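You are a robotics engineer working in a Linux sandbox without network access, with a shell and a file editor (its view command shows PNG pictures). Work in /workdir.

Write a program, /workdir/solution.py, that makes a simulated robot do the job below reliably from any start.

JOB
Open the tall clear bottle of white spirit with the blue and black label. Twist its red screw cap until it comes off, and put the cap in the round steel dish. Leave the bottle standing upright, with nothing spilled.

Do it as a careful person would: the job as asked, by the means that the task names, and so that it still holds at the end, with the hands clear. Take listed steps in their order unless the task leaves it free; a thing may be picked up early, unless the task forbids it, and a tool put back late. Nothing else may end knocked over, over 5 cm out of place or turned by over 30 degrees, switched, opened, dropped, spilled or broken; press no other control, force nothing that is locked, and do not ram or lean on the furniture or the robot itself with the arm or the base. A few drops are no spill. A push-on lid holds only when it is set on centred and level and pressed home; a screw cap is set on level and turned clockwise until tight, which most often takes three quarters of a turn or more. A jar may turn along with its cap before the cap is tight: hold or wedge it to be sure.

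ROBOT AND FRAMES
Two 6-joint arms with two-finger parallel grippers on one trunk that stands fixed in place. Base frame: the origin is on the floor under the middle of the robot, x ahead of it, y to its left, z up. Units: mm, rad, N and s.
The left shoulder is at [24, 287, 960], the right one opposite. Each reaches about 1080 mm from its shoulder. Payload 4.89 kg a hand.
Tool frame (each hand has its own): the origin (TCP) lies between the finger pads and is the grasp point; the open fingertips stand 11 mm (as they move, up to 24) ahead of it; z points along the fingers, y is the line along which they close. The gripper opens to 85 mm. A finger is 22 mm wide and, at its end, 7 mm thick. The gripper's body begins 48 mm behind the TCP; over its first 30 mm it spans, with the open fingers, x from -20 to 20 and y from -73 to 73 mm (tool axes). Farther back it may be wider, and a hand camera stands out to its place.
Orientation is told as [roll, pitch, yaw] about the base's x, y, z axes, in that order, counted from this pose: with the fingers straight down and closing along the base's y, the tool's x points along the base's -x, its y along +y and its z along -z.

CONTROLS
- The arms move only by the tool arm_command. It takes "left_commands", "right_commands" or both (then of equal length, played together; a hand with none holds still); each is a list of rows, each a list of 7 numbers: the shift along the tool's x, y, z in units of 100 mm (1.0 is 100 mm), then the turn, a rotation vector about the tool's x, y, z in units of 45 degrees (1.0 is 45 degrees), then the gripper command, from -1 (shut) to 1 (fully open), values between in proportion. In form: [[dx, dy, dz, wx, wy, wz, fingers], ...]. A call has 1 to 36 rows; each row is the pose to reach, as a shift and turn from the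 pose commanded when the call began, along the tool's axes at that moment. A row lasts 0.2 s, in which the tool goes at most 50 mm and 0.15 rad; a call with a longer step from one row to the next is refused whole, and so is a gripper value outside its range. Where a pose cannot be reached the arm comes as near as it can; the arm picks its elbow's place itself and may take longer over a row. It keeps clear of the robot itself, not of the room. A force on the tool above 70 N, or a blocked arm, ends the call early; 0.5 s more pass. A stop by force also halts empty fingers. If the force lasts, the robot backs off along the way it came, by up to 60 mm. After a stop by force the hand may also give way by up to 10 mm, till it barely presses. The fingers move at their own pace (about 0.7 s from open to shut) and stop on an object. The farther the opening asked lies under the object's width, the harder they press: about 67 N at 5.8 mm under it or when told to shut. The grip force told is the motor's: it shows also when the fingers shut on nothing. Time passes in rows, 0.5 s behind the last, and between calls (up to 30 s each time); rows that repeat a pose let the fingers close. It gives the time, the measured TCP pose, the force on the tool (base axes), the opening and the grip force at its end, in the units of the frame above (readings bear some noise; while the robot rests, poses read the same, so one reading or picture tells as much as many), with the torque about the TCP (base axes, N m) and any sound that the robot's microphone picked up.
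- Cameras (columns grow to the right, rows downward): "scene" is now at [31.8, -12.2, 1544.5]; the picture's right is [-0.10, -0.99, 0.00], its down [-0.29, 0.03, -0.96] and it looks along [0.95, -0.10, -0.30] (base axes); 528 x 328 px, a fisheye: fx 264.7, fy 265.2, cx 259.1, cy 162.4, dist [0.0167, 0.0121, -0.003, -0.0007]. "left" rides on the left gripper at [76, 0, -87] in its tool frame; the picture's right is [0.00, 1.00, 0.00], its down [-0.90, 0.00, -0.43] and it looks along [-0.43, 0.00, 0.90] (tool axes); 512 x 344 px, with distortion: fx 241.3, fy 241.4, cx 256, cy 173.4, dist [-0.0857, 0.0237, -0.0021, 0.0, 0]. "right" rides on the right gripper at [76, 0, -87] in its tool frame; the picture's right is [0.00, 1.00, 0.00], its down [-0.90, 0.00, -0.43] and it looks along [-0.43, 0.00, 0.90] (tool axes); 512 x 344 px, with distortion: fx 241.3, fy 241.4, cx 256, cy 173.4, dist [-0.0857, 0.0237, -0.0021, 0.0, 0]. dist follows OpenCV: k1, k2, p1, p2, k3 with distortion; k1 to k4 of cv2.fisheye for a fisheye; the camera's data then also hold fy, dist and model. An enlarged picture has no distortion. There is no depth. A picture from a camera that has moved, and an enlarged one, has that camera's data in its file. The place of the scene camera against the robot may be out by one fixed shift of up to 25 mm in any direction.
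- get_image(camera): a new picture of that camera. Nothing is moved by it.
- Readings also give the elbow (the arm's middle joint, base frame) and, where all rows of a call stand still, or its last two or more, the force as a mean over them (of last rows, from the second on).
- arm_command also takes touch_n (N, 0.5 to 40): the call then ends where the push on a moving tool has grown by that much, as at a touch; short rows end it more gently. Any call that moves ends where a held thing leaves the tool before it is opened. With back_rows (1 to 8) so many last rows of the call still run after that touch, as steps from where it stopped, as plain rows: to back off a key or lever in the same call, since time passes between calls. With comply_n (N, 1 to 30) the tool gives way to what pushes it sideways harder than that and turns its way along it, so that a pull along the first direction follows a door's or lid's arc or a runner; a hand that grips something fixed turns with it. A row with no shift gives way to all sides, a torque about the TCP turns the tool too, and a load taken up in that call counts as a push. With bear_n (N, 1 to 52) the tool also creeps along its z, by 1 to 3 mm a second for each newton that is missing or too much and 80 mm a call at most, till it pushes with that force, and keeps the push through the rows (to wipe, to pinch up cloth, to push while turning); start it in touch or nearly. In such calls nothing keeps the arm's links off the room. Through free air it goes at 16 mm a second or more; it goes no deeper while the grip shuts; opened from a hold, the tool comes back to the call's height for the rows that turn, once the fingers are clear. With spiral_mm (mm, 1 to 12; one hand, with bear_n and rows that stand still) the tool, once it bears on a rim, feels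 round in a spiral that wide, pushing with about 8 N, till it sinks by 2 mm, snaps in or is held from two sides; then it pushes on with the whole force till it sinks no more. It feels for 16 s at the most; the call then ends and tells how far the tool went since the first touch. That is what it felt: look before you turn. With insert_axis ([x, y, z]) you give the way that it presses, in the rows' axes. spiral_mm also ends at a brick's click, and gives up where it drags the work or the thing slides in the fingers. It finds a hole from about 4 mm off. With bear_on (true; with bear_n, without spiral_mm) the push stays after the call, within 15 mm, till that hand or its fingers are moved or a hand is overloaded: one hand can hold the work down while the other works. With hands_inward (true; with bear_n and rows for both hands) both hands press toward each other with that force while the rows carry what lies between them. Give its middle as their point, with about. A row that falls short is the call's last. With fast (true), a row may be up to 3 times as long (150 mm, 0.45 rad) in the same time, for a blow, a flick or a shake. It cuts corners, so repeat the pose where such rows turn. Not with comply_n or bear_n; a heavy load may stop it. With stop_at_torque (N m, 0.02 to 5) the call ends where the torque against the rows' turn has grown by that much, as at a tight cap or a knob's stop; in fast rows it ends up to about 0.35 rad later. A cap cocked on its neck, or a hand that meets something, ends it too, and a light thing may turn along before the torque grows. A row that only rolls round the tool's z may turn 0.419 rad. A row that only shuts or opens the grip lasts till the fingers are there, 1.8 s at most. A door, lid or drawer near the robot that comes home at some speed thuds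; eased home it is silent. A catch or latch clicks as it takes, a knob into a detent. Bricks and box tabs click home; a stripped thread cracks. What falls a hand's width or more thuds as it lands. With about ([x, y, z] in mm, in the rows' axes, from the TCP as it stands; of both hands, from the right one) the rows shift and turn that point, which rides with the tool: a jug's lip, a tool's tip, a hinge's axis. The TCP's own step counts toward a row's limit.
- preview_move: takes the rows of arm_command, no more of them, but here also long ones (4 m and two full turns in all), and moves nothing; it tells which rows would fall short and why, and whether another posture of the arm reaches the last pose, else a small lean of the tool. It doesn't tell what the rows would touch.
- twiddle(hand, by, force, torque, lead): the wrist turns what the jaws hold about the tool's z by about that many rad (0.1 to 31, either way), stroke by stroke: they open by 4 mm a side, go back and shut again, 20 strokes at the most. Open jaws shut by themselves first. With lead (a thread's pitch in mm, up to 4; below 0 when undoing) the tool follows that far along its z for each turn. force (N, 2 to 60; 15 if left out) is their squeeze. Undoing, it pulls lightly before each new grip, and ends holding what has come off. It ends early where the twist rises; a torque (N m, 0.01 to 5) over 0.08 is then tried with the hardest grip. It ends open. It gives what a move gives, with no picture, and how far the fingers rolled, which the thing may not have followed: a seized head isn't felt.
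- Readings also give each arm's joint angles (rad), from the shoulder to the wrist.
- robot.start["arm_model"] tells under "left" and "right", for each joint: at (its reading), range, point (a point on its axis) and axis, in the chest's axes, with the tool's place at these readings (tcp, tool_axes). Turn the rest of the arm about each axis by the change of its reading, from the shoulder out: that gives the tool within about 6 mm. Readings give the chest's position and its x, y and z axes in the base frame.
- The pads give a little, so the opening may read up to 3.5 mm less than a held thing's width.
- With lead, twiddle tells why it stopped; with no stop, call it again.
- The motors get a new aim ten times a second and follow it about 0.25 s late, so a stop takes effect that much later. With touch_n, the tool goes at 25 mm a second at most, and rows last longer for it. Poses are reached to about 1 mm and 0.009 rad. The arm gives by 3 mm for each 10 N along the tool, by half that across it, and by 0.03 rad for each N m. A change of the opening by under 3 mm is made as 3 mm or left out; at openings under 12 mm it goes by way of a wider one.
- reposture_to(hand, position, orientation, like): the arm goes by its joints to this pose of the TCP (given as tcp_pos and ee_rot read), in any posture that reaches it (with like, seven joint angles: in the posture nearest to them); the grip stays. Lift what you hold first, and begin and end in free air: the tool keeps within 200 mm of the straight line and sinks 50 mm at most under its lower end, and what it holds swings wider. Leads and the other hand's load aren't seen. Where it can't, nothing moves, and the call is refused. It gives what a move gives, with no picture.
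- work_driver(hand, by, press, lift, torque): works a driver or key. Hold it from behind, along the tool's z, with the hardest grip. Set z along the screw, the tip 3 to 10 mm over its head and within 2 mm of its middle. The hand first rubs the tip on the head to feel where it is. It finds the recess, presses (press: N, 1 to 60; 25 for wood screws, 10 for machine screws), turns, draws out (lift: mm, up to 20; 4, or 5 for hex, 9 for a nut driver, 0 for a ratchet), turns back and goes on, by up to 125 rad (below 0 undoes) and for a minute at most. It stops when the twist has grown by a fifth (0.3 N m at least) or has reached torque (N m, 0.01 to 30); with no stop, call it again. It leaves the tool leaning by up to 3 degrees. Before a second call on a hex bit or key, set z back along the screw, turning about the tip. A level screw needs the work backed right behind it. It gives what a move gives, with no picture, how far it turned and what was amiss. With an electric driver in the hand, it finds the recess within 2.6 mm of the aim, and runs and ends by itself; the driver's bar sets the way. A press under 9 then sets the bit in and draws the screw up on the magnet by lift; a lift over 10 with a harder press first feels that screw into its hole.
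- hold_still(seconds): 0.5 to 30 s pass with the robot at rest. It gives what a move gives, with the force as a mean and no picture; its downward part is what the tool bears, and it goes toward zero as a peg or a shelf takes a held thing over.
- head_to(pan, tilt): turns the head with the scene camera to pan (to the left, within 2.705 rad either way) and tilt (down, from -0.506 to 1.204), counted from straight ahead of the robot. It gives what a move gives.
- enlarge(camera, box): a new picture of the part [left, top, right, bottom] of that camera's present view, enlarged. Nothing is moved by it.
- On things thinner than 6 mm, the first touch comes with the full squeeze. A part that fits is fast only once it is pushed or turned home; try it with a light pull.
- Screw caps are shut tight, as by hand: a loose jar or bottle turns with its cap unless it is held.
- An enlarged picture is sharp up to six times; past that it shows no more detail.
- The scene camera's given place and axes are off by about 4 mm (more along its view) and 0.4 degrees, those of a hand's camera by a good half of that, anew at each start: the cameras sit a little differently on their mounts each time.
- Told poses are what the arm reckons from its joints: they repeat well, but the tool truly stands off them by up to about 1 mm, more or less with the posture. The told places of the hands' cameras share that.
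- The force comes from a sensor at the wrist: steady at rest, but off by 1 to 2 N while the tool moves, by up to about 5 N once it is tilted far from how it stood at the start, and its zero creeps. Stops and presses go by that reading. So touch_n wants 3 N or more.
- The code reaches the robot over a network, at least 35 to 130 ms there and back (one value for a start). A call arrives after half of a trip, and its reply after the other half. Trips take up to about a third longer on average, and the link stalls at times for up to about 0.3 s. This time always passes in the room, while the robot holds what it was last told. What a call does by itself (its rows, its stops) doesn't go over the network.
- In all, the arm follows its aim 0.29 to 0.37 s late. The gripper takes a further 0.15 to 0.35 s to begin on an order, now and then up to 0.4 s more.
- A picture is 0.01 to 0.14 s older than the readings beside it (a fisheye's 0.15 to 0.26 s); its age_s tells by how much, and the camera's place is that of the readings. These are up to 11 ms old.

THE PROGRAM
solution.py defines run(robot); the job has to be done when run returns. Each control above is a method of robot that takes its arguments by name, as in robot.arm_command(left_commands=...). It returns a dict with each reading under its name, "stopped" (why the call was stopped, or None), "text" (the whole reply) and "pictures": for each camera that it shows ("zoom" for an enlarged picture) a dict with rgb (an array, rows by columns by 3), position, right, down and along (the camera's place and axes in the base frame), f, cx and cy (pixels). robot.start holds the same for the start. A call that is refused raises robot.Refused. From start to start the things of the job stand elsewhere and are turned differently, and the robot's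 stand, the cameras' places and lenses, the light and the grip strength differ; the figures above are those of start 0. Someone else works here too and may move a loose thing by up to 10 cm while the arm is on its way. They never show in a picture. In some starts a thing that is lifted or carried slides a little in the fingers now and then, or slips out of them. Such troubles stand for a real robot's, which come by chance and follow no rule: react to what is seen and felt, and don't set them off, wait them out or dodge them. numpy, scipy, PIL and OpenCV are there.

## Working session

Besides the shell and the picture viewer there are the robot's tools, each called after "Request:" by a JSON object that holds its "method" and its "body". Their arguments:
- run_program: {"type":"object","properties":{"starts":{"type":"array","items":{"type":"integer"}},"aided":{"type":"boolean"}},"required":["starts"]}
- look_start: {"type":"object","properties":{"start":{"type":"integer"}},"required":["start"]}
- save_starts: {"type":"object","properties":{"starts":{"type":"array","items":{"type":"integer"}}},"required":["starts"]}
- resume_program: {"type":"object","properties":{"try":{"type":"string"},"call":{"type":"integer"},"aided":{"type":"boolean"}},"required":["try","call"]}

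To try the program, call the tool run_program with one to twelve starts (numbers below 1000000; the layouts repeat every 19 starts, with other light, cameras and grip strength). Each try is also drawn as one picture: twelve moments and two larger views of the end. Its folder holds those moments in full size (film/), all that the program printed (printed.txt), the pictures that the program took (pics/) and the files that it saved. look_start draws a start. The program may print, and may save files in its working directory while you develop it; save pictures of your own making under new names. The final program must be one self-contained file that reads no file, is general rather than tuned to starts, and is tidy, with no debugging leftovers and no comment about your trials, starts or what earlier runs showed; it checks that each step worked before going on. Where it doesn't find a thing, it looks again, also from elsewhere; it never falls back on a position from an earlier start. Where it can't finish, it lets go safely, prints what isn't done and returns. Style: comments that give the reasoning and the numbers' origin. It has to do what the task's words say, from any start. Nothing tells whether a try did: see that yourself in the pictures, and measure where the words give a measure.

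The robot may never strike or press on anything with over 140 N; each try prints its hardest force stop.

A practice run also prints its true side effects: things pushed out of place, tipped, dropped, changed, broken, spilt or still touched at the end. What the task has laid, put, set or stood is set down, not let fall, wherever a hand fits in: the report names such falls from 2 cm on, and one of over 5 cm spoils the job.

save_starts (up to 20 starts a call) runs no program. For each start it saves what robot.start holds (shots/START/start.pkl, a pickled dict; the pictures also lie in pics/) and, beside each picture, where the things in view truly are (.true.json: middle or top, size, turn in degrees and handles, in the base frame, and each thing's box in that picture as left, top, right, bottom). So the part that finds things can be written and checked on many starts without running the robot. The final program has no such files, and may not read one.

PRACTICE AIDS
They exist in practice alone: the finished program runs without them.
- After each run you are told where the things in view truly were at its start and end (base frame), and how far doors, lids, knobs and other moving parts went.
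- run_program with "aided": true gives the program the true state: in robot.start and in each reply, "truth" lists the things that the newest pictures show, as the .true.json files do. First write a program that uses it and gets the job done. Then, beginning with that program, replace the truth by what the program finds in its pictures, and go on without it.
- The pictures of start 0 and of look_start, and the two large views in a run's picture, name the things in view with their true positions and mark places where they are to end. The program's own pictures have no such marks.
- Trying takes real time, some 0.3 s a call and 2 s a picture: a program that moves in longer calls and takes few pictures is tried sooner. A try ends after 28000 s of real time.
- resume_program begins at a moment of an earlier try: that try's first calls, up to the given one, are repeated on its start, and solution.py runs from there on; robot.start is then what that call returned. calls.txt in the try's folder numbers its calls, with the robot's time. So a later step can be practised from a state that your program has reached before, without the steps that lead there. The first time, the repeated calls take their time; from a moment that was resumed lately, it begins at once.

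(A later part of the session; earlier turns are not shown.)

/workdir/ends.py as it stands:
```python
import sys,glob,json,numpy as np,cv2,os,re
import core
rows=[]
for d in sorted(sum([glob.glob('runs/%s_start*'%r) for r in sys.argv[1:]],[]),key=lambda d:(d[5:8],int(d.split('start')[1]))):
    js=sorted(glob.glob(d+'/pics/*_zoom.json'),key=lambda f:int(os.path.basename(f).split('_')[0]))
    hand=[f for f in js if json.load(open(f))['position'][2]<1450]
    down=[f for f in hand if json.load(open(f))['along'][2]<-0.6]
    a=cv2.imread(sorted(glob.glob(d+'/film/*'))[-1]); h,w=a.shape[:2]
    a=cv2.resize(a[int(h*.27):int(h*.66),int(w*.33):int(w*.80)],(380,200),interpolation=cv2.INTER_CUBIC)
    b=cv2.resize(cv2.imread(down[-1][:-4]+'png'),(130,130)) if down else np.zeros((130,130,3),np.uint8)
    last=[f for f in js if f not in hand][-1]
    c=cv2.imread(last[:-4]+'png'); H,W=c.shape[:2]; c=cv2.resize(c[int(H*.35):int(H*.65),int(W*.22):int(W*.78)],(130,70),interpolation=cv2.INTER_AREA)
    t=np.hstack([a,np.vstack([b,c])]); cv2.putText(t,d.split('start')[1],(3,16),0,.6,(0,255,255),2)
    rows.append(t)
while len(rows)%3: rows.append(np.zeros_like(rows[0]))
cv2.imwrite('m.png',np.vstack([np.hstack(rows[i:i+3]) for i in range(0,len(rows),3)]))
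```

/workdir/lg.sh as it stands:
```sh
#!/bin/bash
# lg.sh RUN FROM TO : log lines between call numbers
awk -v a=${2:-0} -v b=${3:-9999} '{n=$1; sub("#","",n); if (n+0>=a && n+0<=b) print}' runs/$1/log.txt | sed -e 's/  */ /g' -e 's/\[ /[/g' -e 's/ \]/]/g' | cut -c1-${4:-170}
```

View /workdir/m.png

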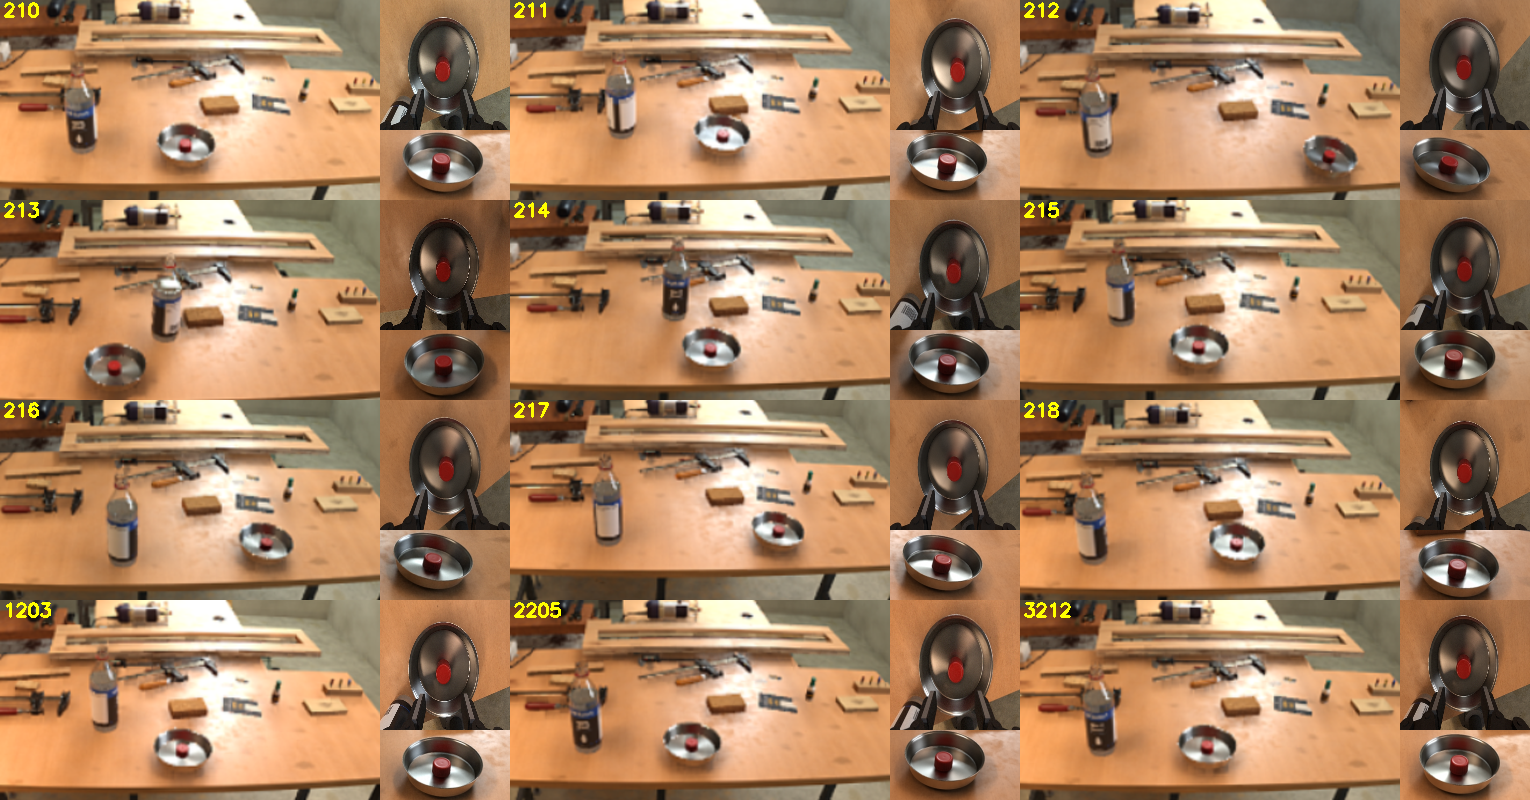

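Request:
{"method": "run_program", "body": {"starts": [3212,210,205,215], "aided": true}}

```text
start 3212: the program ran to its end; ended at 156 s after 126 calls; force stops 0; side effects: none; picture: runs/028_start3212/film.png
truly, at the start (base frame, mm): white spirit bottle middle [848.0, 130.0, 921.0], turned -97.0 degrees; steel parts dish middle [823.0, -143.0, 821.0], turned -150.0 degrees; lid middle [848.0, 130.0, 1035.0], turned -97.0 degrees
truly, at the end (base frame, mm): white spirit bottle middle [849.0, 129.0, 921.0], turned -95.0 degrees; steel parts dish middle [823.0, -143.0, 821.0], turned -150.0 degrees
truly, parts that move: spare bar clamp screw handle turns from -432 (shut) to 4032 (open) degrees: 0 at the start, 0 to 0 on the way, 0 at the end; spare bar clamp clutch lever turns from 0 (shut) to 14 (open) degrees: -0 at the start, -0 to -0 on the way, -0 at the end; spare bar clamp jaw slides from 30 (shut) to 325 (open) mm: 60 at the start, 60 to 60 on the way, 60 at the end; spare bar clamp pad slides from -3 (shut) to 28 (open) mm: 0 at the start, 0 to 0 on the way, 0 at the end; bar clamp screw handle turns from -432 (shut) to 4032 (open) degrees: 0 at the start, 0 to 0 on the way, 0 at the end; bar clamp jaw slides from 30 (shut) to 325 (open) mm: 122.5 at the start, 122.5 to 122.5 on the way, 122.5 at the end
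Done: the cap is in the dish, and the open bottle stands in its place.

start 210: the program ran to its end; ended at 167 s after 152 calls; force stops 0; side effects: none; picture: runs/028_start210/film.png
truly, at the start (base frame, mm): white spirit bottle middle [848.0, 130.0, 921.0], turned -97.0 degrees; steel parts dish middle [823.0, -143.0, 821.0], turned -150.0 degrees
truly, at the end (base frame, mm): white spirit bottle middle [849.0, 129.0, 921.0], turned -95.0 degrees; steel parts dish middle [823.0, -143.0, 821.0], turned -150.0 degrees
truly, parts that move: spare bar clamp screw handle turns from -432 (shut) to 4032 (open) degrees: 0 at the start, 0 to 0 on the way, 0 at the end; spare bar clamp clutch lever turns from 0 (shut) to 14 (open) degrees: -0 at the start, -0 to -0 on the way, -0 at the end; spare bar clamp jaw slides from 30 (shut) to 325 (open) mm: 60 at the start, 60 to 60 on the way, 60 at the end; bar clamp screw handle turns from -432 (shut) to 4032 (open) degrees: 0 at the start, 0 to 0 on the way, 0 at the end; spare bar clamp pad slides from -3 (shut) to 28 (open) mm: 0 at the start, 0 to 0 on the way, 0 at the end; bar clamp jaw slides from 30 (shut) to 325 (open) mm: 122.5 at the start, 122.5 to 122.5 on the way, 122.5 at the end
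Done: the cap is in the dish, and the open bottle stands in its place.

start 205: the program ran to its end; ended at 192 s after 162 calls; force stops 0; side effects: none; picture: runs/028_start205/film.png
truly, at the start (base frame, mm): white spirit bottle middle [1013.0, -83.0, 921.0], turned -101.0 degrees; steel parts dish middle [804.0, -108.0, 821.0], turned 170.0 degrees
truly, at the end (base frame, mm): white spirit bottle middle [1013.0, -82.0, 921.0], turned -113.0 degrees; steel parts dish middle [804.0, -108.0, 821.0], turned 170.0 degrees
truly, parts that move: spare bar clamp jaw slides from 30 (shut) to 325 (open) mm: 60 at the start, 60 to 60 on the way, 60 at the end; spare bar clamp clutch lever turns from 0 (shut) to 14 (open) degrees: -0 at the start, -0 to -0 on the way, -0 at the end; bar clamp screw handle turns from -432 (shut) to 4032 (open) degrees: 0 at the start, 0 to 0 on the way, 0 at the end; bar clamp pad slides from -3 (shut) to 28 (open) mm: 0 at the start, 0 to 0 on the way, 0 at the end; bar clamp clutch lever turns from 0 (shut) to 14 (open) degrees: -0 at the start, -0 to -0 on the way, -0 at the end; bar clamp jaw slides from 30 (shut) to 325 (open) mm: 122.5 at the start, 122.5 to 122.5 on the way, 122.5 at the end; spare bar clamp screw handle turns from -432 (shut) to 4032 (open) degrees: 0 at the start, 0 to 0 on the way, 0 at the end; caliper slider slides from 0 (shut) to 150 (open) mm: 0 at the start, 0 to 0 on the way, 0 at the end
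Done: the cap is in the dish, and the open bottle stands in its place.

start 215: the program ran to its end; ended at 152 s after 133 calls; force stops 0; side effects: none; picture: runs/028_start215/film.png
truly, at the start (base frame, mm): white spirit bottle middle [961.0, 75.0, 921.0], turned -5.0 degrees; steel parts dish middle [815.0, -131.0, 821.0], turned -139.0 degrees
truly, at the end (base frame, mm): white spirit bottle middle [965.0, 74.0, 921.0], turned -6.0 degrees; steel parts dish middle [815.0, -131.0, 821.0], turned -139.0 degrees
truly, parts that move: spare bar clamp pad slides from -3 (shut) to 28 (open) mm: 0 at the start, 0 to 0 on the way, 0 at the end; spare bar clamp screw handle turns from -432 (shut) to 4032 (open) degrees: 0 at the start, 0 to 0 on the way, 0 at the end; spare bar clamp clutch lever turns from 0 (shut) to 14 (open) degrees: -0 at the start, -0 to -0 on the way, -0 at the end; spare bar clamp jaw slides from 30 (shut) to 325 (open) mm: 60 at the start, 60 to 60 on the way, 60 at the end; bar clamp screw handle turns from -432 (shut) to 4032 (open) degrees: 0 at the start, 0 to 0 on the way, 0 at the end; bar clamp clutch lever turns from 0 (shut) to 14 (open) degrees: -0 at the start, -0 to -0 on the way, -0 at the end; caliper power button slides from 0 (shut) to 1 (open) mm: -0 at the start, -0 to -0 on the way, -0 at the end; caliper zero button slides from 0 (shut) to 1 (open) mm: -0 at the start, -0 to -0 on the way, -0 at the end
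Done: the cap is in the dish, and the open bottle stands in its place.
```

```bash
cd /workdir; python3 sm.py 028 | cut -c1-260; ./lg.sh 027_start3212 44 112 150 | grep -v "see_dish\|work_spot\|refind\|plan" | sed 's/ q .*[0-9] \(\[\|$\)/ \1/' | cut -c1-140
```

```text
028_start205 calr[-0.7 0.4 1.4] call[0.3 0.3 1.4] takel(-3) carry takel(-2) calr[-0.1 -0.2 0.4] OPEN PUT=T lid [808.0, -108.0, 825.0] 0 taker(-4) carry | dish err 7
028_start210 call[-0.6 0.1 -0.6] takel(-3) carry takel(-2) carry takel(-4) calr[0.7 -0.3 -1.6] OPEN PUT=T lid [825.0, -142.0, 825.0] 0 carry | dish err 8
028_start215 call[-0.4 -1. -0.1] takel(-2) carry takel(-5) calr[-0.5 -1.9 -1.1] OPEN PUT=T lid [817.0, -131.0, 825.0] 0 carry | dish err 8
028_start3212 call[-0.6 -0.4 0.7] takel(-3) carry takel(-5) calr[0.2 -1.8 -0.3] OPEN PUT=T lid [823.0, -143.0, 825.0] 0 carry | dish err 8
 #44 39.5 arm l [779.2, 154.1, 974.1] F [1.4, 0.9, -1.9] Mz -0.17 w 85.3 0.1 
#46 see_bottle(left) -> True top [846.5 129.2 1046.6]
 #47 42.6 arm l [811.8, 142.0, 944.1] F [1.0, 0.3, -1.9] Mz -0.1 w 85.3 0.0 
#48 see_bottle(None) -> True top [847.9 129.4 1046.6]
 #49 45.2 arm l [845.8, 130.2, 933.4] F [0.5, 0.3, -2.0] Mz -0.05 w 85.3 0.0 
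#50 see_bottle(None) -> True top [847.9 129.5 1046.6]
 #51 48.0 arm l [845.5, 130.1, 933.9] F [-1.3, 0.5, 1.2] Mz -0.14 w 69.6 25.8 
#51 take_bottle(left) -> True top [847.9 129.5 1046.6]
 #52 50.5 arm l [846.1, 130.5, 946.0] F [1.6, 1.3, -3.0] Mz -0.1 w 69.3 24.2 
 #53 51.8 arm l [846.2, 130.6, 945.9] F [1.5, 0.7, -4.6] Mz -0.07 w 69.3 24.3 ["stopped in row 3 (left hand): TOUCH now lies on the row'
 #54 54.0 arm l [846.2, 130.6, 945.9] F [1.4, 0.7, -2.3] Mz -0.18 w 85.3 0.1 
 #55 56.4 arm l [714.6, 178.9, 988.4] F [1.4, -0.5, -2.5] Mz -0.01 w 85.3 0.0 
#57 see_bottle(left) -> True top [849. 129.8 1046.6]
#57 release_bottle(left) -> None top [849. 129.8 1046.6]
#57 carry_bottle(left,[770. 0. 1046.6]) -> None top [849. 129.8 1046.6]
#59 see_bottle() -> True top [849.6 129.8 1046.6]
 #60 58.1 arm l [698.0, 184.9, 973.8] F [1.2, 0.2, -1.5] Mz -0.07 w 85.3 0.1 
#62 see_bottle(left) -> True top [848.5 129.8 1046.6]
 #63 59.6 arm l [738.0, 170.2, 972.8] F [0.7, 0.6, -2.2] Mz -0.13 w 85.3 0.0 
#65 see_bottle(left) -> True top [848.1 129.6 1046.6]
 #66 61.1 arm l [780.4, 154.4, 973.9] F [0.7, 0.8, -2.4] Mz -0.13 w 85.3 0.0 
#68 see_bottle(left) -> True top [848. 129.6 1046.6]
 #69 64.1 arm l [813.3, 142.6, 943.8] F [1.6, 0.0, -2.5] Mz -0.07 w 85.3 0.1 
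#70 see_bottle(None) -> True top [849.5 129.7 1046.6]
 #71 66.7 arm l [847.8, 130.4, 933.7] F [0.2, 0.1, -1.7] Mz -0.04 w 85.3 0.1 
#72 see_bottle(None) -> True top [849.5 129.7 1046.6]
 #73 69.4 arm l [847.5, 130.4, 934.0] F [-0.4, 0.6, -2.3] Mz -0.1 w 69.3 24.4 
#73 take_bottle(left) -> True top [849.5 129.7 1046.6]
 #74 70.8 arm l [847.5, 130.5, 945.6] F [1.3, 0.4, -8.8] Mz -0.11 w 69.3 24.6 
#75 leans_in_hand() -> False top [849.5 129.7 1046.6]
 #77 74.7 arm l [814.5, 78.9, 947.3] F [1.4, -1.1, 0.0] Mz -0.07 w 72.5 1.9 ["stopped in row 15 (left hand): TOUCH now lies on the row'
 #78 75.9 arm l [814.4, 78.9, 947.1] F [2.4, -0.8, -3.9] Mz -0.01 w 69.3 27.3 ["stopped in row 3 (left hand): TOUCH now lies on the row'
 #79 78.1 arm l [814.4, 78.9, 947.0] F [0.6, -0.5, -2.2] Mz 0.03 w 84.7 0.1 
 #80 80.5 arm l [687.2, 138.0, 990.0] F [1.1, 0.3, -1.8] Mz -0.1 w 84.7 0.0 
#82 see_bottle(left) -> True top [818.3 76. 1046.6]
#82 release_bottle(left) -> None top [818.3 76. 1046.6]
#82 carry_bottle(left,[770. 0. 1046.6]) -> None top [818.3 76. 1046.6]
#84 see_bottle() -> True top [818. 75.8 1046.6]
 #85 82.1 arm l [670.0, 143.2, 973.1] F [1.3, 0.6, -1.8] Mz -0.15 w 84.7 0.1 
#87 see_bottle(left) -> True top [818.1 76.2 1046.6]
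 #88 83.5 arm l [711.5, 124.5, 973.8] F [0.8, 0.7, -1.3] Mz -0.13 w 84.7 0.1 
#90 see_bottle(left) -> True top [818.1 76.1 1046.6]
 #91 85.0 arm l [752.8, 105.6, 973.6] F [1.4, 0.2, -2.0] Mz -0.12 w 84.7 0.1 
#93 see_bottle(left) -> True top [817.7 76.1 1046.6]
 #94 88.3 arm l [784.2, 91.3, 944.3] F [1.1, 0.4, -1.5] Mz -0.1 w 84.7 0.0 
#95 see_bottle(None) -> True top [818. 75.8 1046.6]
 #96 90.8 arm l [816.0, 77.1, 933.0] F [0.2, 0.8, -1.6] Mz -0.12 w 84.7 0.0 
#97 see_bottle(None) -> True top [818. 75.8 1046.6]
 #98 92.9 arm l [816.1, 77.3, 933.5] F [-0.2, 1.1, -1.5] Mz -0.12 w 69.6 23.1 
#98 take_bottle(left) -> True top [818. 75.8 1046.6]
 #99 95.3 arm l [816.6, 77.5, 946.3] F [1.7, 0.8, -5.5] Mz -0.09 w 69.6 24.3 
#100 leans_in_hand() -> True top [818. 75.8 1046.6]
 #101 96.6 arm l [816.7, 77.6, 946.2] F [1.0, 0.5, -4.5] Mz -0.08 w 69.6 24.0 ["stopped in row 3 (left hand): TOUCH now lies on the row'
 #102 97.9 arm l [816.9, 77.2, 946.3] F [0.4, 1.0, -5.0] Mz -0.04 w 69.6 23.8 ["stopped in row 3 (left hand): TOUCH now lies on the row
 #103 99.2 arm l [816.7, 77.4, 946.3] F [1.1, 0.7, -4.9] Mz -0.03 w 69.6 24.1 ["stopped in row 4 (left hand): TOUCH now lies on the row
 #104 101.0 arm l [816.7, 77.4, 946.3] F [0.7, 0.2, -2.2] Mz -0.08 w 85.3 0.1 
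 #105 103.4 arm l [689.3, 135.6, 988.7] F [1.3, 1.0, -2.2] Mz -0.21 w 85.3 0.1 
#107 see_bottle(left) -> True top [820.9 75.2 1046.6]
#107 release_bottle(left) -> None top [820.9 75.2 1046.6]
#107 carry_bottle(left,[770. 0. 1046.6]) -> None top [820.9 75.2 1046.6]
#109 see_bottle() -> True top [821.3 75. 1046.6]
 #110 105.0 arm l [674.0, 142.2, 973.0] F [0.8, 0.9, -1.6] Mz -0.16 w 85.3 0.0 
#112 see_bottle(left) -> True top [820.7 75.1 1046.6]
```

```bash
cd /workdir; awk '$1>=108 && $1<=180 {printf "%s:%s:%s  ", $1,$2,substr($4,1,3)}' runs/026_start205/calls.txt; echo; python3 - <<'E'
import glob,os,cv2,numpy as np,json
fs=sorted(glob.glob('runs/026_start205/pics/*_zoom.png'),key=lambda f:int(os.path.basename(f).split('_')[0]))
print([os.path.basename(f).split('_')[0] for f in fs])
fs=fs[-52:-12]
T=[]
for f in fs:
    a=cv2.resize(cv2.imread(f),(150,150),interpolation=cv2.INTER_AREA); cv2.putText(a,os.path.basename(f)[:3],(2,14),0,.5,(0,255,255),1); T.append(a)
cv2.imwrite('m.png',np.vstack([np.hstack(T[i:i+10]) for i in range(0,40,10)]))
E
```

```text
108:96.5:arm  109:96.5:enl  110:96.6:enl  111:99.3:arm  112:99.4:enl  113:101.8:arm  114:101.8:enl  115:103.8:arm  116:105.3:arm  117:105.3:enl  118:105.5:enl  119:108.6:arm  120:108.6:enl  121:108.8:enl  122:111.1:arm  123:113.4:arm  124:115.5:arm  125:117.8:arm  126:117.9:enl  127:118.0:enl  128:118.1:enl  129:118.2:enl  130:119.2:arm  131:119.3:enl  132:119.5:enl  133:120.6:arm  134:120.6:enl  135:120.7:enl  136:121.8:arm  137:121.9:enl  138:122.0:enl  139:124.8:arm  140:124.9:enl  141:127.2:arm  142:127.3:enl  143:129.2:arm  144:132.3:arm  145:134.0:arm  146:134.1:enl  147:136.1:arm  148:136.1:enl  149:138.0:arm  150:138.1:enl  151:139.4:arm  152:141.1:arm  153:143.2:arm  154:145.9:arm  155:155.4:twi  156:157.9:arm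  157:158.0:enl  158:159.4:arm  159:161.1:arm  160:163.4:arm  161:163.5:enl  162:168.0:arm  163:169.8:arm  164:169.9:enl  165:171.7:arm  166:171.8:enl  167:173.1:arm  168:177.0:arm  169:178.7:arm  170:180.4:arm  171:180.5:enl  172:180.5:enl  173:182.2:arm  174:183.7:arm  175:187.2:arm  176:189.1:arm  177:189.2:enl  178:191.9:arm  179:192.0:enl  180:193.7:arm  
['006', '007', '010', '011', '012', '013', '014', '015', '016', '018', '021', '023', '026', '028', '031', '032', '033', '034', '035', '036', '037', '038', '039', '042', '044', '047', '049', '052', '053', '055', '056', '058', '059', '062', '063', '065', '068', '071', '072', '075', '076', '078', '085', '086', '087', '088', '090', '091', '093', '094', '096', '097', '100', '102', '106', '107', '113', '114', '115', '116', '118', '119', '121', '122', '124', '125', '128', '130', '134', '135', '137', '138', '145', '146', '147', '148', '150', '151', '153', '154', '156', '157', '160', '162', '167', '169', '171', '180', '184', '188', '190', '196', '197', '203', '205', '207', '209', '211', '214', '216', '219', '220', '222', '223', '226', '227', '229', '230', '237', '238']
```

View /workdir/m.png

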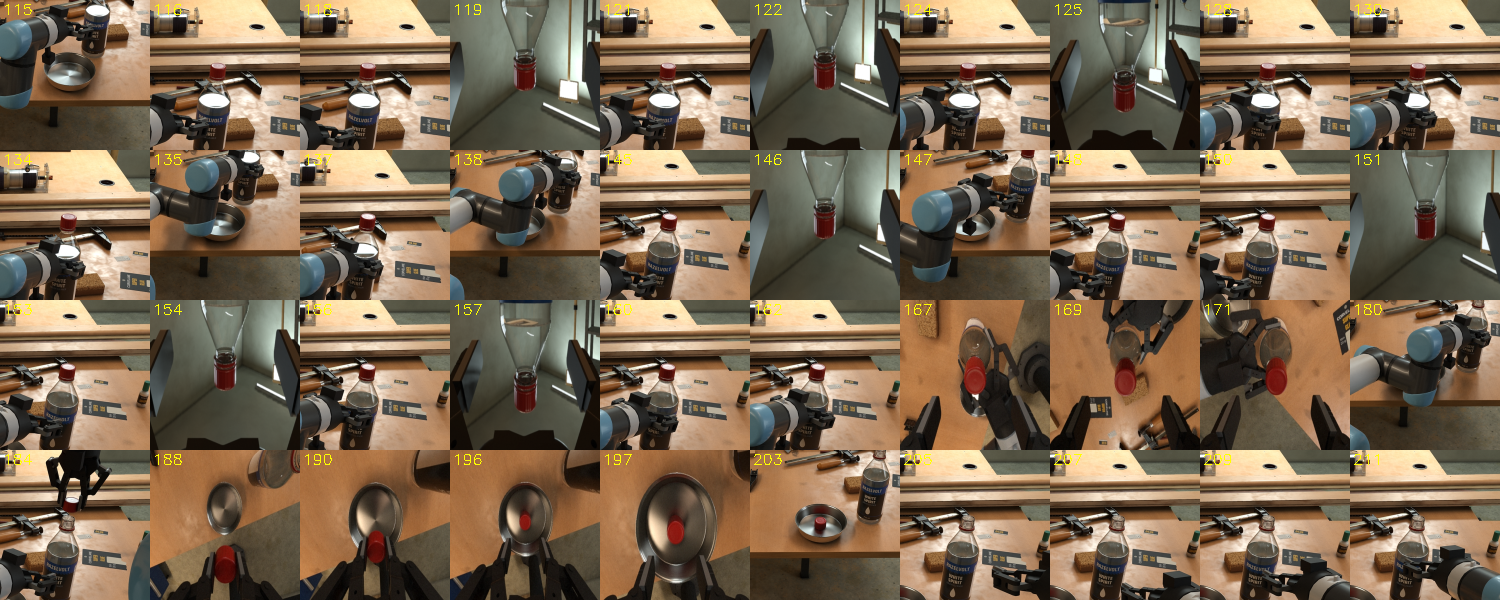

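Request:
{"method": "run_program", "body": {"starts": [40317,58122,73009,91444,120888,254061,333210,409876,561003,678245,801777,950132]}}

```text
start 40317: the program ran to its end; ended at 153 s after 132 calls; force stops 0; side effects: none; picture: runs/029_start40317/film.png
truly, at the start (base frame, mm): white spirit bottle middle [914.0, -47.0, 921.0], turned 75.0 degrees; steel parts dish middle [868.0, -375.0, 821.0], turned 166.0 degrees
truly, at the end (base frame, mm): white spirit bottle middle [918.0, -48.0, 921.0], turned 76.0 degrees; steel parts dish middle [868.0, -375.0, 821.0], turned 166.0 degrees
truly, parts that move: spare bar clamp pad slides from -3 (shut) to 28 (open) mm: 0 at the start, 0 to 0 on the way, 0 at the end; spare bar clamp clutch lever turns from 0 (shut) to 14 (open) degrees: -0 at the start, -0 to -0 on the way, -0 at the end; spare bar clamp jaw slides from 30 (shut) to 325 (open) mm: 60 at the start, 60 to 60 on the way, 60 at the end; spare bar clamp screw handle turns from -432 (shut) to 4032 (open) degrees: 0 at the start, 0 to 0 on the way, 0 at the end; bar clamp screw handle turns from -432 (shut) to 4032 (open) degrees: 0 at the start, 0 to 0 on the way, 0 at the end; bar clamp clutch lever turns from 0 (shut) to 14 (open) degrees: -0 at the start, -0 to -0 on the way, -0 at the end; bar clamp pad slides from -3 (shut) to 28 (open) mm: 0 at the start, 0 to 0 on the way, 0 at the end; bar clamp jaw slides from 30 (shut) to 325 (open) mm: 122.5 at the start, 122.5 to 122.5 on the way, 122.5 at the end
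Done: the cap is in the dish, and the open bottle stands in its place.

start 58122: the program ran to its end; ended at 166 s after 189 calls; force stops 0; side effects: none; picture: runs/029_start58122/film.png
truly, at the start (base frame, mm): white spirit bottle middle [848.0, 130.0, 921.0], turned -97.0 degrees; steel parts dish middle [823.0, -143.0, 821.0], turned -150.0 degrees; lid middle [848.0, 130.0, 1035.0], turned -97.0 degrees
truly, at the end (base frame, mm): white spirit bottle middle [848.0, 132.0, 921.0], turned -95.0 degrees; steel parts dish middle [823.0, -143.0, 821.0], turned -150.0 degrees
truly, parts that move: spare bar clamp screw handle turns from -432 (shut) to 4032 (open) degrees: 0 at the start, 0 to 0 on the way, 0 at the end; spare bar clamp pad slides from -3 (shut) to 28 (open) mm: 0 at the start, 0 to 0 on the way, 0 at the end; spare bar clamp clutch lever turns from 0 (shut) to 14 (open) degrees: -0 at the start, -0 to -0 on the way, -0 at the end; spare bar clamp jaw slides from 30 (shut) to 325 (open) mm: 60 at the start, 60 to 60 on the way, 60 at the end; bar clamp screw handle turns from -432 (shut) to 4032 (open) degrees: 0 at the start, 0 to 0 on the way, 0 at the end; bar clamp jaw slides from 30 (shut) to 325 (open) mm: 122.5 at the start, 122.5 to 122.5 on the way, 122.5 at the end
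Done: the cap is in the dish, and the open bottle stands in its place.

start 73009: the program ran to its end; ended at 110 s after 85 calls; force stops 0; side effects: none; picture: runs/029_start73009/film.png
truly, at the start (base frame, mm): white spirit bottle middle [725.0, 42.0, 921.0], turned -16.0 degrees; steel parts dish middle [813.0, -270.0, 821.0], turned 123.0 degrees; lid middle [725.0, 42.0, 1035.0], turned -16.0 degrees
truly, at the end (base frame, mm): white spirit bottle middle [726.0, 42.0, 921.0], turned -15.0 degrees; steel parts dish middle [813.0, -270.0, 821.0], turned 123.0 degrees
truly, parts that move: spare bar clamp pad slides from -3 (shut) to 28 (open) mm: 0 at the start, 0 to 0 on the way, 0 at the end; spare bar clamp screw handle turns from -432 (shut) to 4032 (open) degrees: 0 at the start, 0 to 0 on the way, 0 at the end; spare bar clamp clutch lever turns from 0 (shut) to 14 (open) degrees: -0 at the start, -0 to -0 on the way, -0 at the end; spare bar clamp jaw slides from 30 (shut) to 325 (open) mm: 60 at the start, 60 to 60 on the way, 60 at the end; bar clamp screw handle turns from -432 (shut) to 4032 (open) degrees: 0 at the start, 0 to 0 on the way, 0 at the end; bar clamp pad slides from -3 (shut) to 28 (open) mm: 0 at the start, 0 to 0 on the way, 0 at the end; bar clamp clutch lever turns from 0 (shut) to 14 (open) degrees: -0 at the start, -0 to -0 on the way, -0 at the end
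Done: the cap is in the dish, and the open bottle stands in its place.

start 91444: the program ran to its end; ended at 121 s after 94 calls; force stops 0; side effects: none; picture: runs/029_start91444/film.png
truly, at the start (base frame, mm): white spirit bottle middle [813.0, -68.0, 921.0], turned -164.0 degrees; steel parts dish middle [831.0, -328.0, 821.0], turned -118.0 degrees
truly, at the end (base frame, mm): white spirit bottle middle [813.0, -69.0, 921.0], turned -166.0 degrees; steel parts dish middle [831.0, -328.0, 821.0], turned -118.0 degrees
truly, parts that move: spare bar clamp pad slides from -3 (shut) to 28 (open) mm: 0 at the start, 0 to 0 on the way, 0 at the end; spare bar clamp screw handle turns from -432 (shut) to 4032 (open) degrees: 0 at the start, 0 to 0 on the way, 0 at the end; spare bar clamp clutch lever turns from 0 (shut) to 14 (open) degrees: -0 at the start, -0 to -0 on the way, -0 at the end; spare bar clamp jaw slides from 30 (shut) to 325 (open) mm: 60 at the start, 60 to 60 on the way, 60 at the end; bar clamp screw handle turns from -432 (shut) to 4032 (open) degrees: 0 at the start, 0 to 0 on the way, 0 at the end; bar clamp jaw slides from 30 (shut) to 325 (open) mm: 122.5 at the start, 122.5 to 122.5 on the way, 122.5 at the end
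Done: the cap is in the dish, and the open bottle stands in its place.

start 120888: the program ran to its end; ended at 121 s after 94 calls; force stops 0; side effects: none; picture: runs/029_start120888/film.png
truly, at the start (base frame, mm): white spirit bottle middle [822.0, 148.0, 921.0], turned -83.0 degrees; steel parts dish middle [800.0, -54.0, 821.0], turned -100.0 degrees
truly, at the end (base frame, mm): white spirit bottle middle [822.0, 149.0, 921.0], turned -83.0 degrees; steel parts dish middle [800.0, -54.0, 821.0], turned -100.0 degrees
truly, parts that move: spare bar clamp screw handle turns from -432 (shut) to 4032 (open) degrees: 0 at the start, 0 to 0 on the way, 0 at the end; spare bar clamp clutch lever turns from 0 (shut) to 14 (open) degrees: -0 at the start, -0 to -0 on the way, -0 at the end; spare bar clamp jaw slides from 30 (shut) to 325 (open) mm: 60 at the start, 60 to 60 on the way, 60 at the end; spare bar clamp pad slides from -3 (shut) to 28 (open) mm: 0 at the start, 0 to 0 on the way, 0 at the end; bar clamp screw handle turns from -432 (shut) to 4032 (open) degrees: 0 at the start, 0 to 0 on the way, 0 at the end
Done: the cap is in the dish, and the open bottle stands in its place.

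start 254061: the program ran to its end; ended at 155 s after 127 calls; force stops 0; side effects: none; picture: runs/029_start254061/film.png
truly, at the start (base frame, mm): white spirit bottle middle [905.0, -140.0, 921.0], turned -28.0 degrees; steel parts dish middle [889.0, -462.0, 821.0], turned 18.0 degrees
truly, at the end (base frame, mm): white spirit bottle middle [906.0, -139.0, 921.0], turned -27.0 degrees; steel parts dish middle [889.0, -462.0, 821.0], turned 18.0 degrees
truly, parts that move: spare bar clamp pad slides from -3 (shut) to 28 (open) mm: 0 at the start, 0 to 0 on the way, 0 at the end; spare bar clamp jaw slides from 30 (shut) to 325 (open) mm: 60 at the start, 60 to 60 on the way, 60 at the end; spare bar clamp clutch lever turns from 0 (shut) to 14 (open) degrees: -0 at the start, -0 to -0 on the way, -0 at the end; spare bar clamp screw handle turns from -432 (shut) to 4032 (open) degrees: 0 at the start, 0 to 0 on the way, 0 at the end; bar clamp screw handle turns from -432 (shut) to 4032 (open) degrees: 0 at the start, 0 to 0 on the way, 0 at the end; bar clamp pad slides from -3 (shut) to 28 (open) mm: 0 at the start, 0 to 0 on the way, 0 at the end; bar clamp clutch lever turns from 0 (shut) to 14 (open) degrees: -0 at the start, -0 to -0 on the way, -0 at the end; bar clamp jaw slides from 30 (shut) to 325 (open) mm: 122.5 at the start, 122.5 to 122.5 on the way, 122.5 at the end
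Done: the cap is in the dish, and the open bottle stands in its place.

start 333210: the program ran to its end; ended at 138 s after 117 calls; force stops 0; side effects: none; picture: runs/029_start333210/film.png
truly, at the start (base frame, mm): white spirit bottle middle [808.0, 15.0, 921.0], turned 3.0 degrees; steel parts dish middle [826.0, -364.0, 821.0], turned 98.0 degrees
truly, at the end (base frame, mm): white spirit bottle middle [809.0, 15.0, 921.0], turned 2.0 degrees; steel parts dish middle [826.0, -364.0, 821.0], turned 98.0 degrees
truly, parts that move: spare bar clamp pad slides from -3 (shut) to 28 (open) mm: 0 at the start, 0 to 0 on the way, 0 at the end; spare bar clamp screw handle turns from -432 (shut) to 4032 (open) degrees: 0 at the start, 0 to 0 on the way, 0 at the end; spare bar clamp clutch lever turns from 0 (shut) to 14 (open) degrees: -0 at the start, -0 to -0 on the way, -0 at the end; spare bar clamp jaw slides from 30 (shut) to 325 (open) mm: 60 at the start, 60 to 60 on the way, 60 at the end; bar clamp screw handle turns from -432 (shut) to 4032 (open) degrees: 0 at the start, 0 to 0 on the way, 0 at the end
Done: the cap is in the dish, and the open bottle stands in its place.

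start 409876: the program ran to its end; ended at 154 s after 134 calls; force stops 0; side effects: none; picture: runs/029_start409876/film.png
truly, at the start (base frame, mm): white spirit bottle middle [885.0, 79.0, 921.0], turned 33.0 degrees; steel parts dish middle [884.0, -386.0, 821.0], turned 53.0 degrees
truly, at the end (base frame, mm): white spirit bottle middle [884.0, 79.0, 921.0], turned 28.0 degrees; steel parts dish middle [884.0, -386.0, 821.0], turned 53.0 degrees
truly, parts that move: spare bar clamp screw handle turns from -432 (shut) to 4032 (open) degrees: 0 at the start, 0 to 0 on the way, 0 at the end; spare bar clamp pad slides from -3 (shut) to 28 (open) mm: 0 at the start, 0 to 0 on the way, 0 at the end; spare bar clamp clutch lever turns from 0 (shut) to 14 (open) degrees: -0 at the start, -0 to -0 on the way, -0 at the end; spare bar clamp jaw slides from 30 (shut) to 325 (open) mm: 60 at the start, 60 to 60 on the way, 60 at the end; bar clamp screw handle turns from -432 (shut) to 4032 (open) degrees: 0 at the start, 0 to 0 on the way, 0 at the end; bar clamp jaw slides from 30 (shut) to 325 (open) mm: 122.5 at the start, 122.5 to 122.5 on the way, 122.5 at the end
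Done: the cap is in the dish, and the open bottle stands in its place.

start 561003: the program ran to its end; ended at 148 s after 129 calls; force stops 0; side effects: none; picture: runs/029_start561003/film.png
truly, at the start (base frame, mm): white spirit bottle middle [831.0, 148.0, 921.0], turned -3.0 degrees; steel parts dish middle [848.0, -228.0, 821.0], turned -148.0 degrees; lid middle [831.0, 148.0, 1035.0], turned -3.0 degrees
truly, at the end (base frame, mm): white spirit bottle middle [834.0, 148.0, 921.0], turned -4.0 degrees; steel parts dish middle [848.0, -228.0, 821.0], turned -148.0 degrees
truly, parts that move: spare bar clamp screw handle turns from -432 (shut) to 4032 (open) degrees: 0 at the start, 0 to 0 on the way, 0 at the end; spare bar clamp clutch lever turns from 0 (shut) to 14 (open) degrees: -0 at the start, -0 to -0 on the way, -0 at the end; spare bar clamp jaw slides from 30 (shut) to 325 (open) mm: 60 at the start, 60 to 60 on the way, 60 at the end; bar clamp screw handle turns from -432 (shut) to 4032 (open) degrees: 0 at the start, 0 to 0 on the way, 0 at the end; spare bar clamp pad slides from -3 (shut) to 28 (open) mm: 0 at the start, 0 to 0 on the way, 0 at the end; bar clamp pad slides from -3 (shut) to 28 (open) mm: 0 at the start, 0 to 0 on the way, 0 at the end; bar clamp clutch lever turns from 0 (shut) to 14 (open) degrees: -0 at the start, -0 to -0 on the way, -0 at the end; bar clamp jaw slides from 30 (shut) to 325 (open) mm: 122.5 at the start, 122.5 to 122.5 on the way, 122.5 at the end
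Done: the cap is in the dish, and the open bottle stands in its place.

start 678245: the program ran to its end; ended at 153 s after 127 calls; force stops 0; side effects: none; picture: runs/029_start678245/film.png
truly, at the start (base frame, mm): white spirit bottle middle [920.0, 48.0, 921.0], turned 71.0 degrees; steel parts dish middle [865.0, -221.0, 821.0], turned 180.0 degrees
truly, at the end (base frame, mm): white spirit bottle middle [920.0, 47.0, 921.0], turned 72.0 degrees; steel parts dish middle [865.0, -221.0, 821.0], turned 180.0 degrees
truly, parts that move: spare bar clamp screw handle turns from -432 (shut) to 4032 (open) degrees: 0 at the start, 0 to 0 on the way, 0 at the end; spare bar clamp pad slides from -3 (shut) to 28 (open) mm: 0 at the start, 0 to 0 on the way, 0 at the end; spare bar clamp clutch lever turns from 0 (shut) to 14 (open) degrees: -0 at the start, -0 to -0 on the way, -0 at the end; spare bar clamp jaw slides from 30 (shut) to 325 (open) mm: 60 at the start, 60 to 60 on the way, 60 at the end; bar clamp screw handle turns from -432 (shut) to 4032 (open) degrees: 0 at the start, 0 to 0 on the way, 0 at the end; caliper power button slides from 0 (shut) to 1 (open) mm: -0 at the start, -0 to -0 on the way, -0 at the end; caliper zero button slides from 0 (shut) to 1 (open) mm: -0 at the start, -0 to -0 on the way, -0 at the end; caliper slider slides from 0 (shut) to 150 (open) mm: 0 at the start, 0 to 0 on the way, 0 at the end
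Done: the cap is in the dish, and the open bottle stands in its place.

start 801777: the program ran to its end; ended at 196 s after 160 calls; force stops 0; side effects: none; picture: runs/029_start801777/film.png
truly, at the start (base frame, mm): white spirit bottle middle [1013.0, -83.0, 921.0], turned -101.0 degrees; steel parts dish middle [804.0, -108.0, 821.0], turned 170.0 degrees
truly, at the end (base frame, mm): white spirit bottle middle [1015.0, -84.0, 921.0], turned -107.0 degrees; steel parts dish middle [804.0, -108.0, 821.0], turned 170.0 degrees
truly, parts that move: spare bar clamp jaw slides from 30 (shut) to 325 (open) mm: 60 at the start, 60 to 60 on the way, 60 at the end; spare bar clamp clutch lever turns from 0 (shut) to 14 (open) degrees: -0 at the start, -0 to -0 on the way, -0 at the end; bar clamp screw handle turns from -432 (shut) to 4032 (open) degrees: 0 at the start, 0 to 0 on the way, 0 at the end; bar clamp clutch lever turns from 0 (shut) to 14 (open) degrees: -0 at the start, -0 to -0 on the way, -0 at the end; bar clamp jaw slides from 30 (shut) to 325 (open) mm: 122.5 at the start, 122.5 to 122.5 on the way, 122.5 at the end; spare bar clamp screw handle turns from -432 (shut) to 4032 (open) degrees: 0 at the start, 0 to 0 on the way, 0 at the end; caliper slider slides from 0 (shut) to 150 (open) mm: 0 at the start, 0 to 0 on the way, 0 at the end; bar clamp pad slides from -3 (shut) to 28 (open) mm: 0 at the start, 0 to 0 on the way, 0 at the end
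Done: the cap is in the dish, and the open bottle stands in its place.

start 950132: the program ran to its end; ended at 153 s after 130 calls; force stops 0; side effects: none; picture: runs/029_start950132/film.png
truly, at the start (base frame, mm): white spirit bottle middle [914.0, -47.0, 921.0], turned 75.0 degrees; steel parts dish middle [868.0, -375.0, 821.0], turned 166.0 degrees
truly, at the end (base frame, mm): white spirit bottle middle [915.0, -47.0, 921.0], turned 77.0 degrees; steel parts dish middle [868.0, -375.0, 821.0], turned 166.0 degrees
truly, parts that move: spare bar clamp clutch lever turns from 0 (shut) to 14 (open) degrees: -0 at the start, -0 to -0 on the way, -0 at the end; spare bar clamp jaw slides from 30 (shut) to 325 (open) mm: 60 at the start, 60 to 60 on the way, 60 at the end; spare bar clamp screw handle turns from -432 (shut) to 4032 (open) degrees: 0 at the start, 0 to 0 on the way, 0 at the end; bar clamp screw handle turns from -432 (shut) to 4032 (open) degrees: 0 at the start, 0 to 0 on the way, 0 at the end; bar clamp clutch lever turns from 0 (shut) to 14 (open) degrees: -0 at the start, -0 to -0 on the way, -0 at the end; bar clamp pad slides from -3 (shut) to 28 (open) mm: 0 at the start, 0 to 0 on the way, 0 at the end; bar clamp jaw slides from 30 (shut) to 325 (open) mm: 122.5 at the start, 122.5 to 122.5 on the way, 122.5 at the end; caliper zero button slides from 0 (shut) to 1 (open) mm: -0 at the start, -0 to -0 on the way, -0 at the end
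Done: the cap is in the dish, and the open bottle stands in its place.
```

```bash
cd /workdir; python3 sm.py 029 | cut -c1-260; python3 ends.py 029; ./lg.sh 029_start58122 0 90 150 | grep -v "^ #" | head -40
```

```text
029_start40317 calr call takel carry takel calr OPEN PUT=T carry | dish err 0
029_start58122 call takel carry takel calr OPEN PUT=T carry | dish err 0
029_start73009 call takel calr OPEN PUT=T | dish err 0
029_start91444 calr call takel calr OPEN PUT=T | dish err 0
029_start120888 call calr taker call OPEN PUT=T | dish err 0
029_start254061 calr call takel carry takel calr OPEN PUT=T blind#123 blind#125 carry | dish err 0
029_start333210 call takel carry takel calr OPEN PUT=T carry | dish err 0
029_start409876 call takel carry takel calr OPEN PUT=T carry | dish err 0
029_start561003 call takel carry takel calr OPEN PUT=T carry | dish err 0
029_start678245 call takel carry takel calr OPEN PUT=T carry | dish err 0
029_start801777 calr call takel carry takel calr OPEN PUT=T taker carry | dish err 0
029_start950132 calr call takel carry takel calr OPEN PUT=T carry | dish err 0
#6 find_bottle(scene) -> True top [850.7 126.9 1050.8]
#14 see_dish(scene,[829.7 -151. 846.8]) -> False top [850.7 126.9 1050.8]
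#15 see_dish(scene,[829.7 -151. 846.8]) -> False top [850.7 126.9 1050.8]
#15 find_dish(scene) -> False top [850.7 126.9 1050.8]
#23 see_dish(scene,[826.7 -148. 846.8]) -> False top [850.7 126.9 1050.8]
#24 see_dish(scene,[826.7 -148. 846.8]) -> False top [850.7 126.9 1050.8]
#24 find_dish(scene) -> False top [850.7 126.9 1050.8]
#32 see_dish(scene,[1006.7 164. 846.8]) -> False top [850.7 126.9 1050.8]
#33 see_dish(scene,[1006.7 164. 846.8]) -> False top [850.7 126.9 1050.8]
#33 find_dish(scene) -> False top [850.7 126.9 1050.8]
#41 see_dish(scene,[829.7 -148. 846.8]) -> False top [850.7 126.9 1050.8]
#42 see_dish(scene,[829.7 -148. 846.8]) -> False top [850.7 126.9 1050.8]
#42 find_dish(scene) -> False top [850.7 126.9 1050.8]
#50 see_dish(scene,[1021.7 158. 846.8]) -> False top [850.7 126.9 1050.8]
#51 see_dish(scene,[1021.7 158. 846.8]) -> False top [850.7 126.9 1050.8]
#51 find_dish(scene) -> False top [850.7 126.9 1050.8]
#60 see_dish(left,[817.7 -136. 846.8]) -> True score 1.00 rim [819.7 -134. 846.8]
#60 find_dish(left) -> True score 1.00 rim [819.7 -134. 846.8]
#72 calibrate(left) -> True top [847.8 129.4 1046.7] shift {'s': '[0. 0. 0.]', 'r': '[0. 0. 0.]', 'l': '[-1.2 -0.7 -1.7]'}
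#75 see_dish(scene) -> False score 0.50 rim [819.7 -134. 846.8]
#83 see_dish(scene,[826.8 -148. 842.7]) -> False score 0.50 rim [819.7 -134. 846.8]
#84 see_dish(scene,[826.8 -148. 842.7]) -> False score 0.50 rim [819.7 -134. 846.8]
#84 find_dish(scene) -> False score 0.50 rim [819.7 -134. 846.8]
```

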